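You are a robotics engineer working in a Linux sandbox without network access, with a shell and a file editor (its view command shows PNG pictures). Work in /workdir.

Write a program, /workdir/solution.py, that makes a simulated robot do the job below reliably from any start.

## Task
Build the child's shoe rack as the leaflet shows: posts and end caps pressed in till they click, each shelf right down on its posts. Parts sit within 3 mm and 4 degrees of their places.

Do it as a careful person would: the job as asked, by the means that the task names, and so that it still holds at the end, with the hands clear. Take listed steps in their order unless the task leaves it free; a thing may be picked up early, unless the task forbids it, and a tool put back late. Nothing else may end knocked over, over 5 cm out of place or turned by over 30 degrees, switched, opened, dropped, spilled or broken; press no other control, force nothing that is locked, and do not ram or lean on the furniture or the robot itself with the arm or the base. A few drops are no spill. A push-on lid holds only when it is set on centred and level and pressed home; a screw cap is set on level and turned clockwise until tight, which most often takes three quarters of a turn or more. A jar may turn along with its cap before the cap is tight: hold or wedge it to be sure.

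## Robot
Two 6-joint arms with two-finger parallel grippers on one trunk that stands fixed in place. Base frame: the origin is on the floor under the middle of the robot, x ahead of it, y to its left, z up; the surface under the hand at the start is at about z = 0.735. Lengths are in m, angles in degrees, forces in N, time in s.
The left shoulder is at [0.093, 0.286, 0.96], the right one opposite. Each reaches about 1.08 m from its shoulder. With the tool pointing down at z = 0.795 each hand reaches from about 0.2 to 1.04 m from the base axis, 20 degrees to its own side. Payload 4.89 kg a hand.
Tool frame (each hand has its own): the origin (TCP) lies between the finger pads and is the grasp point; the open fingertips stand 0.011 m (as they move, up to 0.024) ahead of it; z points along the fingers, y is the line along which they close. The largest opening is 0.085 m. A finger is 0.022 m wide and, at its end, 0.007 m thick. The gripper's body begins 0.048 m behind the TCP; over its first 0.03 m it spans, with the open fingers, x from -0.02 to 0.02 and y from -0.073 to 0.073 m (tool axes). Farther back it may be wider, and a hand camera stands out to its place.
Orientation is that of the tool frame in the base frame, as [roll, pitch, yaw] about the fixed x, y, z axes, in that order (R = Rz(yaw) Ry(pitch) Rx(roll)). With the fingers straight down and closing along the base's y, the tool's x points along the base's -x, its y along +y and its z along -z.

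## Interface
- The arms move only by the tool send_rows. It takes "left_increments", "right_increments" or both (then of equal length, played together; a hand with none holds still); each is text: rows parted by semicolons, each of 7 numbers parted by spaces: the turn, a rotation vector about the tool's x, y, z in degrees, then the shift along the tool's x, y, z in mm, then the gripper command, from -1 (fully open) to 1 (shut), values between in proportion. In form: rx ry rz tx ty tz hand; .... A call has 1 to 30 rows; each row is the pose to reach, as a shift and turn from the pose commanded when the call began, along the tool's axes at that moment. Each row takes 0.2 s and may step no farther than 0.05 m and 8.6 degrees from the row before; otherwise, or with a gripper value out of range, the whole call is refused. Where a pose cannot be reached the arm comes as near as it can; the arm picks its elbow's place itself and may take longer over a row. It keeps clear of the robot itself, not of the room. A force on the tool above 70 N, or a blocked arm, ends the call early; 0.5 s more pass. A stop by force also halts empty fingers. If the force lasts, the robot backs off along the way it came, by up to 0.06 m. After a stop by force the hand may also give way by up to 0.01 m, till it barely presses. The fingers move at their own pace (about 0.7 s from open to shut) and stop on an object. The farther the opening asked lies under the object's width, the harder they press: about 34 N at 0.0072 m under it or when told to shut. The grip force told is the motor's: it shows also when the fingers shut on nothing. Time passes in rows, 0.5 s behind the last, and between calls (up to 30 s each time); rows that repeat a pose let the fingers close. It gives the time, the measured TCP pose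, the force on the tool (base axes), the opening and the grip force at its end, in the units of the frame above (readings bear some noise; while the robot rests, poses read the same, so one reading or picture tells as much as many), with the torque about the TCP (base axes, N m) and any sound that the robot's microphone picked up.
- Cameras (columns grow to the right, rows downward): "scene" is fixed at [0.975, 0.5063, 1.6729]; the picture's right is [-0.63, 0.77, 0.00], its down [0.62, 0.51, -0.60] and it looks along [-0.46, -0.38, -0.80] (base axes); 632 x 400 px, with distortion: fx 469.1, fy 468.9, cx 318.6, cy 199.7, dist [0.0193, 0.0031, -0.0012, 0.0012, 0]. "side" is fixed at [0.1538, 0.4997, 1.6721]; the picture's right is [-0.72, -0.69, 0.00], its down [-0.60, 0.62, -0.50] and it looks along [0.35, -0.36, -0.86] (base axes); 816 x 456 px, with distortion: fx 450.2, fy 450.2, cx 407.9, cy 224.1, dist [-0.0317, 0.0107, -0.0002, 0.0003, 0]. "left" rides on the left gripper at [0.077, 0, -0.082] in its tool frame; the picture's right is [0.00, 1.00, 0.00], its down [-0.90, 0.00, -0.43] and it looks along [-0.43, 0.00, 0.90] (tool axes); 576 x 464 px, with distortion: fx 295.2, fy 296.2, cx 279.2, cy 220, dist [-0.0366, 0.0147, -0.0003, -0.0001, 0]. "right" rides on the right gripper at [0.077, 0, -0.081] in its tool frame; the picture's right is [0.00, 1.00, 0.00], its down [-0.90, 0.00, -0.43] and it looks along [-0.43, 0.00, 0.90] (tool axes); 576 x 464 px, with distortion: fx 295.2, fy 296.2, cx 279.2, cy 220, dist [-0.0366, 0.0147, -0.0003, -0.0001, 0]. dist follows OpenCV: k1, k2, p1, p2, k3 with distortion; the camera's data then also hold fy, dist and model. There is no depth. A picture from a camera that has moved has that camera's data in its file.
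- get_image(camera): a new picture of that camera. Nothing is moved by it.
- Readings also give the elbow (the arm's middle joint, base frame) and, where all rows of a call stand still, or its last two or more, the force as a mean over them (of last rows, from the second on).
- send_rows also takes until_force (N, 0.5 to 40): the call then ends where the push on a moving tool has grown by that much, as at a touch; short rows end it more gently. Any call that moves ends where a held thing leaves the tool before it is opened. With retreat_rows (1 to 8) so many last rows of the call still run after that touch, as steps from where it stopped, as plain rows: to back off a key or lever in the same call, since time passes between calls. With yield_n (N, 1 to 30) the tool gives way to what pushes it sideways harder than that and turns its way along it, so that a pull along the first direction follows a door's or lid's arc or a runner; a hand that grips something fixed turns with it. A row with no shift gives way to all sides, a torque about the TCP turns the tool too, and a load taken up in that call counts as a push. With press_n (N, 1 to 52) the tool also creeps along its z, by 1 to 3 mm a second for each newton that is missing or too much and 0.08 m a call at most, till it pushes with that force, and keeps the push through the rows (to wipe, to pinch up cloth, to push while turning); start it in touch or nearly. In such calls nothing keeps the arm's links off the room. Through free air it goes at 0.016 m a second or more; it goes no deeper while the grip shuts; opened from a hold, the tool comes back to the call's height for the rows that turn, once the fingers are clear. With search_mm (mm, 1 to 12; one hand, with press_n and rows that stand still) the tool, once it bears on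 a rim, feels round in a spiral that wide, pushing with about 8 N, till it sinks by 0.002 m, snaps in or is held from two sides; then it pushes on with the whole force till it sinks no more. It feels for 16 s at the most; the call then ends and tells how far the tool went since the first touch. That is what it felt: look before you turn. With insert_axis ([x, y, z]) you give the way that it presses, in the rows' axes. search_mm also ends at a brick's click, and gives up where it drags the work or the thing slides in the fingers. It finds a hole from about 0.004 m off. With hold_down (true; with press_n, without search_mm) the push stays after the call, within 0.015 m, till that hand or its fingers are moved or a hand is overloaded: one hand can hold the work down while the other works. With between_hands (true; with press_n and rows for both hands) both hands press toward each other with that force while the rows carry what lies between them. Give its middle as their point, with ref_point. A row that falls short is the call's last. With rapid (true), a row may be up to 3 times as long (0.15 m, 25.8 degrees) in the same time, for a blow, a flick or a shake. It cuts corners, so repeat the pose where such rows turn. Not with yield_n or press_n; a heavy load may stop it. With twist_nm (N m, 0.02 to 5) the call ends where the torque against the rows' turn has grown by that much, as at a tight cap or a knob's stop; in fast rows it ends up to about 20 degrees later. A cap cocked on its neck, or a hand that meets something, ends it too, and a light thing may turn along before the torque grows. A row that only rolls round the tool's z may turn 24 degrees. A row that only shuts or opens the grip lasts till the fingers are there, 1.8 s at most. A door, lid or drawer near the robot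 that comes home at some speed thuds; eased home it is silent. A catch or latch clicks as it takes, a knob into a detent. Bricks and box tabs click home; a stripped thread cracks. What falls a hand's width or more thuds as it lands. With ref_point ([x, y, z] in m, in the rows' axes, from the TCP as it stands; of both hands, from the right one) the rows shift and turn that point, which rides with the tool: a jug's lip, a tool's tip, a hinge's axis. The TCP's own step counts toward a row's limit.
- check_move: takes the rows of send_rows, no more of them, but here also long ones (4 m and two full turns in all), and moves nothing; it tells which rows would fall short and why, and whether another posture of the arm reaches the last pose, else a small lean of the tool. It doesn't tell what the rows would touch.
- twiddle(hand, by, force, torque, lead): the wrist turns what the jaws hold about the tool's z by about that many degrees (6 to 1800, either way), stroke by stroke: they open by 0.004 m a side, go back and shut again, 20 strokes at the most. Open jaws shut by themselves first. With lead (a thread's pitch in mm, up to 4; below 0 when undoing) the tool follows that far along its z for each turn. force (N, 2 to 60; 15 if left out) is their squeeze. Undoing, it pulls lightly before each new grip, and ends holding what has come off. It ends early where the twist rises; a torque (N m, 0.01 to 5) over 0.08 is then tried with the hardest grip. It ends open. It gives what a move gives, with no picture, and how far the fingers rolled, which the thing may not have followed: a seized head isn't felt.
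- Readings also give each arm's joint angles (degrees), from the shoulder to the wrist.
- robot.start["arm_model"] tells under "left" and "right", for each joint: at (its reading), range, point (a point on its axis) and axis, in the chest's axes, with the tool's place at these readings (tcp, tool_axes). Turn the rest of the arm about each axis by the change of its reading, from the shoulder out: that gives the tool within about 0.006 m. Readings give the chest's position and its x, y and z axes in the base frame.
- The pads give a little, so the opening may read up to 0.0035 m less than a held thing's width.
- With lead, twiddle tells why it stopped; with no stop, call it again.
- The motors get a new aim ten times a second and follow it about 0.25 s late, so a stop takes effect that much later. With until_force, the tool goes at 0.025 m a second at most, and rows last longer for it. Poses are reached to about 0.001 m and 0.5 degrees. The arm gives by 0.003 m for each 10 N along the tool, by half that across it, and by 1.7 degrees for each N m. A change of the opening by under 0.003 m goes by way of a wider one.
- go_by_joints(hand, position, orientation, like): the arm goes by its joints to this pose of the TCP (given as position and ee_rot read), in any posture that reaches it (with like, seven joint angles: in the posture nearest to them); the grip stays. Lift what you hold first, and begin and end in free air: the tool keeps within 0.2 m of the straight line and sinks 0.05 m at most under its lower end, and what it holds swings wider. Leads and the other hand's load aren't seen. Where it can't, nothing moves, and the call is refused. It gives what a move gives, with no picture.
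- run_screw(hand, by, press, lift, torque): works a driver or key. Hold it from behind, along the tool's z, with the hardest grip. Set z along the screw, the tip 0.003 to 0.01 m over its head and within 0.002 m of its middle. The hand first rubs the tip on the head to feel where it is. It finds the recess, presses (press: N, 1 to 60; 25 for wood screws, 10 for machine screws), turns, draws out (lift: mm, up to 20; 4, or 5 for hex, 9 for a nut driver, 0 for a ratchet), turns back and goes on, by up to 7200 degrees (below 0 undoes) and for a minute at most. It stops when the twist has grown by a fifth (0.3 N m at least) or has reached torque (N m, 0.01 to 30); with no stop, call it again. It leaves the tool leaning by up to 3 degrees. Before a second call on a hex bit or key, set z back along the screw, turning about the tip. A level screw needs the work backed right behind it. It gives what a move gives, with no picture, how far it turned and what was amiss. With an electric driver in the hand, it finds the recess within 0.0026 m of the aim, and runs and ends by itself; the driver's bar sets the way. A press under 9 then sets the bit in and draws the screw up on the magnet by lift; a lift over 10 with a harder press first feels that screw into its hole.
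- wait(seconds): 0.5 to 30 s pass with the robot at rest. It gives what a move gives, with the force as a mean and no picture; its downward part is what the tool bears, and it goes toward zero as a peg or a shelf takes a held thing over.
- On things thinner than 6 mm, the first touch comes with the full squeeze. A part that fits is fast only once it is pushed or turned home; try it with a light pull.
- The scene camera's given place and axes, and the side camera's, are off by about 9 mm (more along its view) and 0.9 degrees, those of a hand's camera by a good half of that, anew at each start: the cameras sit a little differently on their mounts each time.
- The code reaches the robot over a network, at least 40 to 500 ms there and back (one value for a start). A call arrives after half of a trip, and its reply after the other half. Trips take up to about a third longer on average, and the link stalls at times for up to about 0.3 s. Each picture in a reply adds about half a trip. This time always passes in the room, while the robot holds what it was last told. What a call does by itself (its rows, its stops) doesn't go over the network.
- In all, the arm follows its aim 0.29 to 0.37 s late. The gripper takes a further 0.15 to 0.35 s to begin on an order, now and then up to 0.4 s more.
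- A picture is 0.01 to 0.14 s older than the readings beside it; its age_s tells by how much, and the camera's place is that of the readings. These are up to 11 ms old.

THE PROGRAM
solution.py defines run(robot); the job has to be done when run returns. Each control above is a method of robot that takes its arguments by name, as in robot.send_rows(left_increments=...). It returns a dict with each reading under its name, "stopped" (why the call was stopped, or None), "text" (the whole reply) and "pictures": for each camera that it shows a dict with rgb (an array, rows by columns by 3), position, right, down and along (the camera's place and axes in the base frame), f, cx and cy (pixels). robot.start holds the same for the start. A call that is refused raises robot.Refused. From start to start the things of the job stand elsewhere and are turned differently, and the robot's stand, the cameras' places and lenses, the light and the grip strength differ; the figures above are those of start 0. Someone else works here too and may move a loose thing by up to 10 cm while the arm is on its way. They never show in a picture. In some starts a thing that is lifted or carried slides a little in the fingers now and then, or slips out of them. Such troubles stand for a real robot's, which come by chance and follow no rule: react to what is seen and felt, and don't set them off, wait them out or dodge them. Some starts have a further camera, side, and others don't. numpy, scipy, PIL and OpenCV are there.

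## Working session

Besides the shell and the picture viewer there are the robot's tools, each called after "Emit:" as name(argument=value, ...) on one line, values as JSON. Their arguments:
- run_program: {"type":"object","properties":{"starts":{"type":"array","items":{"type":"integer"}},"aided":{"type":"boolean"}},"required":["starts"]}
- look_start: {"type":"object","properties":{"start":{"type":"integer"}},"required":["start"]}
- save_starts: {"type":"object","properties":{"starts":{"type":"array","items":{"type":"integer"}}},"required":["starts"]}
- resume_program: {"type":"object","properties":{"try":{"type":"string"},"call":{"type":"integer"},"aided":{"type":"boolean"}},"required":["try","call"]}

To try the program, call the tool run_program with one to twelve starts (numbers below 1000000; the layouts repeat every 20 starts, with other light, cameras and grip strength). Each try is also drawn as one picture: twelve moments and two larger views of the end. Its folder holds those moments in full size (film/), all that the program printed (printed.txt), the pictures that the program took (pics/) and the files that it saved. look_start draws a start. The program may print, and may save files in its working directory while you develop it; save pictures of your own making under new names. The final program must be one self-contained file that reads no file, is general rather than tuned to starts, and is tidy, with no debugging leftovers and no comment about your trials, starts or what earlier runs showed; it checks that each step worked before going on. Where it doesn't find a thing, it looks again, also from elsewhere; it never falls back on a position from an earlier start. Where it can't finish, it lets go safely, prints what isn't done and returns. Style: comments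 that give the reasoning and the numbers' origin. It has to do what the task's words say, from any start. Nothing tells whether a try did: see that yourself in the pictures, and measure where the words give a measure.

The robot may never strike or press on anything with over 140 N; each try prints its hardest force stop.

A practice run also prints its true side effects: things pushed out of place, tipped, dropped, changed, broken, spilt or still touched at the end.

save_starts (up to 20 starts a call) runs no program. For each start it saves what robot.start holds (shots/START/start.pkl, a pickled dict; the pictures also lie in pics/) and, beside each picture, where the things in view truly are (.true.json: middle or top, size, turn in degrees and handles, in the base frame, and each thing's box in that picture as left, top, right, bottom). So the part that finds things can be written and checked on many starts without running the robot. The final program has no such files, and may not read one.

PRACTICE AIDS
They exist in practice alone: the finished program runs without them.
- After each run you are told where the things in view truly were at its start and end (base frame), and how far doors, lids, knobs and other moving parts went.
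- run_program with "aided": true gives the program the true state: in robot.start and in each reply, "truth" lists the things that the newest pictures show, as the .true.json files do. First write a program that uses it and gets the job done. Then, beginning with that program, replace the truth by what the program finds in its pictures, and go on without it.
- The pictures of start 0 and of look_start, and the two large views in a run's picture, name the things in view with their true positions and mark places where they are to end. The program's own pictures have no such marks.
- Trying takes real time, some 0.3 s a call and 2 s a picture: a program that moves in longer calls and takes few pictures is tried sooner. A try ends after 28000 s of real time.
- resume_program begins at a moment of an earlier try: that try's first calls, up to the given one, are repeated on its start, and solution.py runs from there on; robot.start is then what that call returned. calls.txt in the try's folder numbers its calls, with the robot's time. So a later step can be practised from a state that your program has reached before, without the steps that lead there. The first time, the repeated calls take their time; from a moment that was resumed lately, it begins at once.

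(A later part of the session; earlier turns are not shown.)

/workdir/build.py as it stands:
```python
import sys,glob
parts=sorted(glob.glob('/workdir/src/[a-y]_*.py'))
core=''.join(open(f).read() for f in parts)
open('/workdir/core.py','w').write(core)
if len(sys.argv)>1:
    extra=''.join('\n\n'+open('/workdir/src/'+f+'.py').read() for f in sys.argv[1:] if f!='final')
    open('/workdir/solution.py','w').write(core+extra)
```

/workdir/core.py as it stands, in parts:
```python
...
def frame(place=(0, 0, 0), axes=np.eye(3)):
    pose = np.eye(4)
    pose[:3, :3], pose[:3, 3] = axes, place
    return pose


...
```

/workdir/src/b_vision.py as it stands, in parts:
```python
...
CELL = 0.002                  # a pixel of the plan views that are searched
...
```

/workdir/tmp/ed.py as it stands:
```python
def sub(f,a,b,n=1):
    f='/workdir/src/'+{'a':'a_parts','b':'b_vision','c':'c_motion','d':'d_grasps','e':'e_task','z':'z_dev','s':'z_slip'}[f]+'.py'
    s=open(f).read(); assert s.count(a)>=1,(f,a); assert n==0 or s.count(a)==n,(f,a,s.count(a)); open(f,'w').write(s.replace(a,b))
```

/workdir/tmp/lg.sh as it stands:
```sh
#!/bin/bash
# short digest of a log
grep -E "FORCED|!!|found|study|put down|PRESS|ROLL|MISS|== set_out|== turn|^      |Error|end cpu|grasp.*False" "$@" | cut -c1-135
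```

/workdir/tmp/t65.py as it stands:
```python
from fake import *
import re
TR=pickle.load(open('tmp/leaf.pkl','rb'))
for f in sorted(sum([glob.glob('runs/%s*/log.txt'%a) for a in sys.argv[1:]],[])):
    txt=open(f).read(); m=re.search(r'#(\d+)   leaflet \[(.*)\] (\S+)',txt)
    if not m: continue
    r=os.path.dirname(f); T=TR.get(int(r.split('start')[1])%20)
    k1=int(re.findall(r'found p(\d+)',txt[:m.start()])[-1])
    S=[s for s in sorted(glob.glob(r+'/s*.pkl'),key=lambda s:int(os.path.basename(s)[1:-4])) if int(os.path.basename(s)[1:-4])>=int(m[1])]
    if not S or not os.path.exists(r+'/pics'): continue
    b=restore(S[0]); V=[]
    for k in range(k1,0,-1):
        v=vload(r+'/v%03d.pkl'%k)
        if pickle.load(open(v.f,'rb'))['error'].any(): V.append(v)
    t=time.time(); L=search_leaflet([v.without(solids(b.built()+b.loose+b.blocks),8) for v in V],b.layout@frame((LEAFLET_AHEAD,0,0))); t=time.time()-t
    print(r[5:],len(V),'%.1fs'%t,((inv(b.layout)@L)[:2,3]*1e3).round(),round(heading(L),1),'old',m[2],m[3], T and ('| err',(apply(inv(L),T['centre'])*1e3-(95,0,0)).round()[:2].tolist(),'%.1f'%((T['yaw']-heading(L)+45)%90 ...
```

```bash
cd /workdir && sed -i -E "s/np.ones\(1[01][0-9]\), 'same'\).argmax\(\) - 0.36, 0\)\)/np.ones(111), 'same').argmax() - 0.36, 0))/" src/b_vision.py && cat > tmp/e73.py <<'E'
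from ed import sub
sub('b','''    return pose @ frame((0, 2 * CELL * np.convolve(printed, np.ones(111), 'same').argmax() - 0.36, 0))
''','''    covered = np.convolve(printed, np.ones(111), 'same')   # the card's 0.42, and the blur at both ends
    return pose @ frame((0, 2 * CELL * covered.argmax() - 0.36, 0))
''')
E
tmp/r tmp/e73.py; python3 build.py; for k in 67 69 71; do echo == $k; tmp/lg.sh runs/043_start$k/log.txt; done
```

```text
== 67
  60.0 #42   found p18 cpu 7 missing 0 0
 186.7 #125 FORCED yellow [-87.4 214.6 215.9]
 243.0 #161   found p57 cpu 27 missing 0 0 
      yellow [476.3 218.7 778.2] yaw -175.8 tilt 6.2 vs truth [-0.7 -0.3  1.2] tilt 6 
      cap [404.6 155.2 764.3] yaw 177.8 tilt 90.8 vs truth [-6.4  8.2  6.3] tilt 0
 243.0 #161 == set_out level 0 4
 278.6 #172   put down yellow [496.6 342.6 761.7] yaw 0.2 tilt 0.0 vs truth [-0.4 -0.4  0.7] tilt 0
 452.8 #283 == set_out level 2 8
 468.6 #292 !! study: no cap lies where one seemed to (pic 93, share 0.17)
 494.1 #310   found p101 cpu 3 missing 0 0
 512.5 #320 FORCED cap [-125.  -232.    58.9]
 544.4 #340   found p111 cpu 3 missing 0 0
 584.5 #360   PRESS short 0.2 snap
 601.8 #371 FORCED cap [-215.9   42.    58.4]
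 627.3 #390   found p125 cpu 3 missing 0 0
 671.4 #414   PRESS short -0.1 snap
 711.0 #435   PRESS short -0.6 snap
 754.2 #460   PRESS short 0.4 snap
 757.7 #462 end cpu 78
== 69
  72.7 #54   found p24 cpu 13 missing 0 0
 120.7 #80 FORCED post [ -26.9 -166.9   80.4]
 146.6 #99   found p38 cpu 16 missing 0 0 
      post [ 460.4 -244.3  782.9] yaw -33.7 tilt 89.6 vs truth [-0.6 -0.3 -0.1] tilt 89
 146.6 #99 == set_out level 0 1
 172.9 #108   study p42 post [ 456.2 -243.7  770.1] yaw 143.5 tilt 108.2 vs truth [ -4.8   0.3 -12.9] tilt 89
 200.1 #119   put down post [ 661.3 -308.9  805. ] yaw -0.0 tilt 0.0 vs truth [ 86.3  10.1 -12. ] tilt 0
 202.1 #121 !! locate: the post is not where it was (pic 43, share 0.00)
 227.3 #140   found p51 cpu 14 missing 0 0 
      post [ 667.1 -241.1  747.9] yaw 146.7 tilt 85.3 vs truth [ 3.1 -3.1 -1.1] tilt 94
 260.1 #155 == set_out level 0 2
 271.8 #164   study p59 post [ 661.1 -235.8  752.8] yaw 145.5 tilt 81.4 vs truth [-2.9  2.2  3.8] tilt 94
 292.5 #174   put down post [ 661.9 -307.7  805. ] yaw -0.0 tilt 0.0 vs truth [-2.1  1.3 -0. ] tilt 180
 325.4 #195   PRESS short -2.1 
 325.4 #195 == turn_over level 0 2
 338.4 #205 FORCED post [ -81.4 -126.8  112.6]
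 365.1 #225   found p73 cpu 11 missing 0 0 
      post [ 516.5 -155.7  755.4] yaw -174.3 tilt 89.7 vs truth [-1.5 -0.7  2.4] tilt 90
 365.1 #225 == set_out level 0 2
 387.3 #234   study p77 post [ 517.9 -155.6  752.3] yaw 6.3 tilt 90.6 vs truth [-0.1 -0.6 -0.7] tilt 90
 413.0 #244   put down post [ 661.3 -307.9  805. ] yaw -0.0 tilt 0.0 vs truth [-0.7  0.1 -0. ] tilt 0
 615.4 #375 FORCED red [-24.1 -66.6 359.8]
 676.2 #411   found p128 cpu 30 missing 0 0 
      red [469.1 -88.1 927.8] yaw -19.7 tilt 4.2 vs truth [-0.9 -1.1 -0.2] tilt 4
 676.2 #411 == set_out level 1 8
 718.6 #424   put down red [ 409.7 -310.7  761. ] yaw -0.0 tilt 0.0 vs truth [ 0.7  0.3 -0. ] tilt 0
 802.5 #475   PRESS short -0.3 snap
 806.7 #477 !! locate: the cap is not where it was (pic 142, share 0.42)
 891.6 #528   found p166 cpu 33 missing 0 0
 919.8 #538 FORCED cap [-126.8 -232.2   59. ]
 947.1 #558   found p176 cpu 3 missing 0 0
 970.5 #570 FORCED cap [  3.  229.4 226.5]
1040.3 #615   found p198 cpu 19 missing 0 0 
      cap [553.8 146.2 757.7] yaw 180.0 tilt 180.0 vs truth [-0.2  0.2 -0.3] tilt 180
1081.9 #635   PRESS short 0.6 snap
1081.9 #635 == set_out level 2 10
1097.5 #643   study p206 cap [554.4 146.1 757.7] yaw 180.0 tilt 180.0 vs truth [ 0.4  0.1 -0.3] tilt 180
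1139.6 #653   put down cap [502.2 231.4 761.5] yaw 105.5 tilt 90.2 vs truth [6.2 0.4 5.5] tilt 74
1139.6 #653 == set_out level 2 10
1148.0 #661 !! study: no cap lies where one seemed to (pic 210, share 0.33)
1234.3 #713   found p234 cpu 35 missing 0 0
1234.3 #713 == set_out level 2 10
1262.5 #722 !! study: no cap lies where one seemed to (pic 238, share 0.33)
1334.4 #766   found p258 cpu 17 missing 0 0 
      cap [495.1 230.5 756.3] yaw 14.6 tilt 74.4 vs truth [-0.9 -0.5  0.3] tilt 74
1379.3 #792   PRESS short 0.3 snap
1379.3 #792 == set_out level 2 11
1390.6 #801   study p266 cap [496.3 230.8 756.9] yaw 9.2 tilt 84.9 vs truth [ 0.3 -0.2  0.9] tilt 74
1410.5 #811   put down cap [501.7 231.9 757.7] yaw -0.0 tilt 0.0 vs truth [-3.3 -0.1 -0.3] tilt 0
1443.4 #834   PRESS short 1.0 snap
1447.8 #837 end cpu 249
== 71
  53.6 #42   found p18 cpu 7 missing 0 0 
      cap [297.6 -81.6 772.5] yaw 180.0 tilt 180.0 vs truth [ 0.6  0.4 14.5] tilt 0
 136.7 #100 FORCED post [ 39.7 231.2  63.4]
 160.1 #119   found p40 cpu 9 missing 0 0 
      post [573.4 299.4 767. ] yaw -170.0 tilt 70.4 vs truth [-0.6  0.4  1. ] tilt 109 
      cap [298.2 -80.9 774.2] yaw 180.0 tilt 180.0 vs truth [ 1.2  1.1 16.2] tilt 0
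 160.1 #119 == set_out level 0 3
 180.0 #128   study p44 post [572.7 299.3 766.1] yaw -169.2 tilt 70.3 vs truth [-1.3  0.3  0.1] tilt 109
 201.0 #138   put down post [611.2 342.6 805.5] yaw 0.1 tilt 0.0 vs truth [-1.8 -1.4  0.5] tilt 180
 230.6 #159   PRESS short -2.1 
 230.6 #159 == turn_over level 0 3
 277.8 #180   put down post [ 613.6 -257.3  805.5] yaw 0.1 tilt 0.0 vs truth [-0.4 -0.3  0.5] tilt 0
 302.1 #192 FORCED post [-10.4  10.  186.8]
 328.2 #212   found p60 cpu 10 missing 0 0 
      post [434.7 120.8 783.4] yaw -82.6 tilt 88.9 vs truth [ 0.7 -0.2  0.4] tilt 89
 365.3 #232 == set_out level 0 4
 373.1 #240   study p68 post [436.5 118.8 778.9] yaw 97.0 tilt 90.5 vs truth [ 2.5 -2.2 -4.1] tilt 89
 404.8 #251   put down post [611.8 343.7 805.5] yaw 0.1 tilt 0.0 vs truth [ 1.8 -4.3  0.5] tilt 180
 414.0 #255   grasp left False cpu 0.0
 416.0 #256   grasp right False cpu 0.2
 416.0 #256 == set_out level 0 4
 436.0 #270   put down yellow [346.8 371.8 761.5] yaw 0.1 tilt 0.0 vs truth [ 0.8 -0.2  0.5] tilt 0
 456.7 #284 FORCED yellow [-65.3 206.6 203.4]
 516.5 #321   found p92 cpu 32 missing 0 0 
      yellow [356.2 225.8 849.3] yaw 177.1 tilt 43.7 vs truth [-0.8 -0.2  0.3] tilt 44 
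      post [610.  348.9 803.8] yaw 0.0 tilt 0.0 vs truth [-0.   0.9 -1.2] tilt 180 
      cap [278.2  11.9 773.3] yaw 180.0 tilt 180.0 vs truth [ 1.2 -0.1 15.3] tilt 0
 516.5 #321 == set_out level 0 4
 554.4 #333   put down yellow [362.7 344.5 761.5] yaw 0.1 tilt 0.0 vs truth [0.7 0.5 0.5] tilt 0
 620.2 #379   PRESS short -1.7 
 620.2 #379 == turn_over level 1 4
 668.5 #401   put down post [ 613.2 -258.9  805.5] yaw 0.1 tilt 0.0 vs truth [0.2 1.1 0.5] tilt 0
 744.9 #456   grasp left False cpu 20.5
 823.4 #491 FORCED red [ -52.2 -153.1  357.9]
 882.9 #527   found p143 cpu 23 missing 0 0 
      red [ 398.6 -324.5  770. ] yaw 23.2 tilt 173.0 vs truth [ 0.6 -0.5  1. ] tilt 173
 882.9 #527 == set_out level 1 8
 947.7 #550   put down red [362.  343.6 761.5] yaw 0.1 tilt 0.0 vs truth [ 0.  -0.4  0.5] tilt 0
1024.8 #601   PRESS short -1.0 snap
1029.0 #603 !! locate: the cap is not where it was (pic 157, share 0.48)
1101.4 #646   found p177 cpu 17 missing 0 0
1121.3 #656 FORCED cap [-214.8  122.7   58.8]
1211.3 #709   found p203 cpu 29 missing 0 0
1241.7 #722 FORCED cap [ -3.  229.8 225. ]
1311.7 #767   found p225 cpu 18 missing 0 0
1349.0 #789   PRESS short -0.2 snap
1389.8 #813   PRESS short 0.1 snap
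1430.2 #835   PRESS short -0.7 snap
1434.6 #838 end cpu 217
```

```bash
cd /workdir && ls && wc -l src/*.py && cat build.py
```

```text
aided1.py
ba0.py
build.py
core.py
lib0.py
log.txt
mont.py
pics
runs
shots
solution.py
src
start0
tmp
   220 src/a_parts.py
   449 src/b_vision.py
   216 src/c_motion.py
    89 src/d_grasps.py
   872 src/e_task.py
     3 src/z_cal.py
    86 src/z_dev.py
    24 src/z_drop.py
    10 src/z_high.py
    18 src/z_resume.py
    34 src/z_scatter.py
     3 src/z_shelves.py
    29 src/z_slip.py
     7 src/z_stop.py
  2060 total
import sys,glob
parts=sorted(glob.glob('/workdir/src/[a-y]_*.py'))
core=''.join(open(f).read() for f in parts)
open('/workdir/core.py','w').write(core)
if len(sys.argv)>1:
    extra=''.join('\n\n'+open('/workdir/src/'+f+'.py').read() for f in sys.argv[1:] if f!='final')
    open('/workdir/solution.py','w').write(core+extra)
```

```bash
cd /workdir && cat src/a_parts.py
```

```text
"""Build the child's shoe rack: blue shelf, four posts, yellow shelf, four posts,
red shelf, four end caps, in the order that the leaflet shows.

Everything is measured with the hand cameras, by laying the outlines of the parts'
models on the edges in the pictures. Each part is looked at before it is grasped,
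again in the fingers, and again over its place; a click, the depth reached and a
last look tell whether it is home. A part that has fallen is searched for, set
upright and fitted like any other.

Lengths are in m, angles in degrees, forces in N. A pose is a 4 x 4 matrix.
"""
import copy
import itertools

import cv2
import numpy as np
from numpy.linalg import inv, norm
from scipy.ndimage import map_coordinates
from scipy.spatial import ConvexHull, cKDTree
from scipy.spatial.distance import cdist
from scipy.spatial.transform import Rotation

# ------------------------------------------------------------------ poses

UP = np.array([0.0, 0.0, 1.0])


def frame(place=(0, 0, 0), axes=np.eye(3)):
    pose = np.eye(4)
    pose[:3, :3], pose[:3, 3] = axes, place
    return pose


def apply(pose, points):
    return np.asarray(points, float) @ pose[:3, :3].T + pose[:3, 3]


def shifted(pose, by):
    return frame(by) @ pose


def twist(six):
    """The pose for a shift and a rotation vector (in radians)."""
    return frame(six[:3], cv2.Rodrigues(np.array(six[3:6], float))[0])


def turn(order, angles):
    return Rotation.from_euler(order, angles, degrees=True).as_matrix()


def rotvec(axes):
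    return Rotation.from_matrix(axes).as_rotvec()


def down(yaw=0.0, pitch=0.0, roll=0.0):
    """Tool axes, fingers down, camera on the robot's side; pitch < 0 leans the wrist that way."""
    return turn('xyz', [roll, pitch, yaw]) @ np.diag([-1.0, 1.0, -1.0])


def swing(start, end):
    """The shortest rotation that takes one unit vector to another."""
    axis = np.cross(start, end)
    angle = np.arctan2(norm(axis), np.dot(start, end))
    return Rotation.from_rotvec(axis / max(norm(axis), 1e-12) * angle).as_matrix()


def tilt(pose):
    return np.degrees(np.arccos(np.clip(pose[2, 2], -1, 1)))


def heading(pose):
    return np.degrees(np.arctan2(pose[1, 0], pose[0, 0]))


def levelled(pose):
    """A shelf's pose made level; it is the same after half a turn, so its x is taken to point ahead."""
    return frame(pose[:3, 3], turn('z', (heading(pose) + 90) % 180 - 90))


def between(start, end, stride, angle=7.5):
    """Poses after start, up to end, at most stride and angle apart (a row may turn 8.6)."""
    shift, spin = end[:3, 3] - start[:3, 3], rotvec(start[:3, :3].T @ end[:3, :3])
    count = int(max(norm(shift) / stride, np.degrees(norm(spin)) / angle)) + 1
    return [shifted(start @ twist([0, 0, 0, *spin * k / count]), shift * k / count)
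            for k in range(1, count + 1)]


def through(corners, stride):
    """Poses along straight lines from the first corner through all the others."""
    return [pose for ends in zip(corners, corners[1:]) for pose in between(*ends, stride)]


# ------------------------------------------------------------------ the parts
# Sizes are those of the kit, measured from calibrated pictures. A shelf's origin is
# its middle, with x along the slats; that of a peg (post or cap) is the middle of
# its foot, with z along it.

TABLE = 0.735                 # given as approximate; the true height is measured
BOARD = 0.008                 # thickness of the work board that the kit lies on
SHELVES = ('blue', 'yellow', 'red')   # bottom to top, as on the leaflet
PEGS = ('post', 'post', 'cap')        # what goes into the sockets of each
CORNERS = [np.array([x, y, 0.0]) for x in (0.096, -0.096) for y in (-0.121, 0.121)]
RIM = 0.018                   # a socket's mouth above and below the shelf's middle
DEPTH = 0.016                 # how far a peg goes into a socket
SLAT_TOP = 0.0113
SLAT_PITCH = 0.041
COUNT = {'post': 8, 'cap': 4}
LENGTH = {'post': 0.14, 'cap': 0.0295}
WIDTH = {'post': 0.019, 'cap': 0.028, 'shelf': 0.018}   # where the fingers take hold
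STOREY = LENGTH['post'] + 2 * (RIM - DEPTH)
BLOCK_FLOOR = 0.004           # a post in its wooden block stands this far above the board


def lathe(profile, at=(0, 0, 0)):
    """Corners of a body of revolution with a profile of (radius, height) pairs."""
    angle = np.linspace(0, 2 * np.pi, 32, endpoint=False)
    return np.vstack([np.c_[r * np.cos(angle), r * np.sin(angle), np.full(32, z)]
                      for r, z in profile]) + at


def bar(middle, half, bevel=0.001):
    """Corners of a box with bevelled edges."""
    signs = np.array(list(itertools.product((-1, 1), repeat=3)))
    return np.vstack([middle + signs * (half - bevel * (1 - axis)) for axis in np.eye(3)])


# Each solid is a list of convex pieces.
SOLID = {
    'shelf': [bar((0, SLAT_PITCH * k, 0.0062), (0.096, 0.0089, 0.0051)) for k in range(-2, 3)]
    + [bar((0.096 * s, 0, 0.0032), (0.0029, 0.110, 0.0096)) for s in (-1, 1)]
    + [bar((0, 0.121 * s, 0.0032), (0.085, 0.0029, 0.0096)) for s in (-1, 1)]
    + [lathe([(0.0128, -RIM), (0.0138, -0.017), (0.0138, 0.017), (0.0128, RIM)], corner)
       for corner in CORNERS],
    'post': [lathe([(0.008, 0), (0.0095, 0.0015), (0.0095, 0.1385), (0.008, 0.14)])],
    'cap': [lathe([(0.0085, 0), (0.0095, 0.001), (0.0095, 0.0155)]),
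            lathe([(0.014, 0.0155), (0.014, 0.0256), (0.010, 0.0295)])],
    'block': [bar((0, 0, 0.011), (0.025, 0.105, 0.011))],
}
# The leaflet is an A3 card that leans back by 28.5 degrees; its origin is the middle of its foot.
CARD = [np.array([(x, y, z) for x, z in ((0, 0.002), (0.142, 0.263)) for y in (-0.21, 0.21)])]
BORES = [lathe([(0.0098, 0.0155)], corner) for corner in CORNERS]   # below the chamfer
POST_TOP = [lathe([(0.0078, 0.14)])]                                # the tube's dark inside


def filled(pieces, spacing=0.004):
    """Points that fill a solid, for the checks of clearance."""
    points = []
    for piece in pieces:
        grid = np.array(list(itertools.product(*[
            np.linspace(low, high, int((high - low) / spacing) + 2)
            for low, high in zip(piece.min(0), piece.max(0))])))
        faces = ConvexHull(piece).equations
        points.append(grid[(grid @ faces[:, :3].T + faces[:, 3]).max(1) < 0.001])
    return np.vstack(points)


CLOUD = {kind: filled(pieces) for kind, pieces in SOLID.items()}


class Part:
    """A post, cap, shelf (named by its colour) or block, and where it is believed to be."""

    def __init__(self, name, pose):
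        self.name, self.pose = name, pose
        self.kind = 'shelf' if name in SHELVES else name

    @property
    def middle(self):
        return apply(self.pose, UP * LENGTH.get(self.kind, 0) / 2)

    @property
    def fallen(self):
        return tilt(self.pose) > (2 if self.kind == 'shelf' else 12)

    @property
    def overturned(self):
        return tilt(self.pose) > {'shelf': 90, 'cap': 135}.get(self.kind, 180)


def solids(parts):
    return [apply(part.pose, piece) for part in parts for piece in SOLID[part.kind]]


def peg_pose(kind, middle, axis):
    """A peg is round, so its y may be taken level. Nearly on end, it stands on that end."""
    lean, bearing = np.degrees([np.arccos(np.clip(axis[2], -1, 1)), np.arctan2(axis[1], axis[0])])
    axes = turn('yz', [lean, bearing] if 12 < lean < 168 else [180 * (lean > 90), 0])
    return frame(middle - axes[:, 2] * LENGTH[kind] / 2, axes)


def finger_balls(opening):
    """Balls (x, y, z, radius) in the tool frame that cover the fingers and their links.

    A fingertip rides on a link 0.05715 long, so it moves ahead as the grip closes:
    from 0.011 to 0.024 before the TCP, as the robot's description says.
    """
    y = max(opening, 0) / 2
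    z = np.sqrt(0.05715 ** 2 - (y - 0.0048) ** 2) - 0.0766
    swung = np.arcsin(0.0376 / 0.05715) - np.arcsin((y - 0.0048) / 0.05715) - 0.12
    knee = (0.0306 + 0.0317 * np.cos(swung), 0.0317 * np.sin(swung) - 0.083)
    links = [  # the two ends (y, z), half the thickness, half the width along x
        ((y + 0.0035, z + 0.041), (y + 0.0035, z + 0.008), 0.0035, 0.011),
        ((y + 0.008, z + 0.024), (y + 0.011, z + 0.002), 0.005, 0.008),
        ((y + 0.010, z), (y + 0.026, z - 0.0065), 0.007, 0.0135),
        ((y + 0.026, z - 0.0065), knee, 0.007, 0.0135),
        ((y + 0.008, z), (0.0127, -0.0766), 0.007, 0.0195),
        (knee, (0.0306, -0.083), 0.007, 0.0135),
        ((0.005, -0.059), (0.02, -0.059), 0.011, 0.022)]
    return np.array([
        (x, side * u, v, radius)
        for start, end, radius, half in links
        for u, v in np.linspace(start, end, int(norm(np.subtract(start, end)) / radius / 1.2) + 2)
        for x in np.linspace(radius - half, half - radius, int(1.5 * (half / radius - 1)) + 2)
        for side in (-1, 1)])


# The rest of the hand, with about 0.005 to spare: its body up to the flange, the
# camera on its stalk, and the box opposite the camera.
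HAND_BALLS = np.array([(0, 0, z, 0.046) for z in (-0.1, -0.13, -0.16, -0.19)] + [
    (0.08, 0, -0.095, 0.03), (0.05, 0, -0.11, 0.025), (-0.045, 0, -0.095, 0.03)])
```

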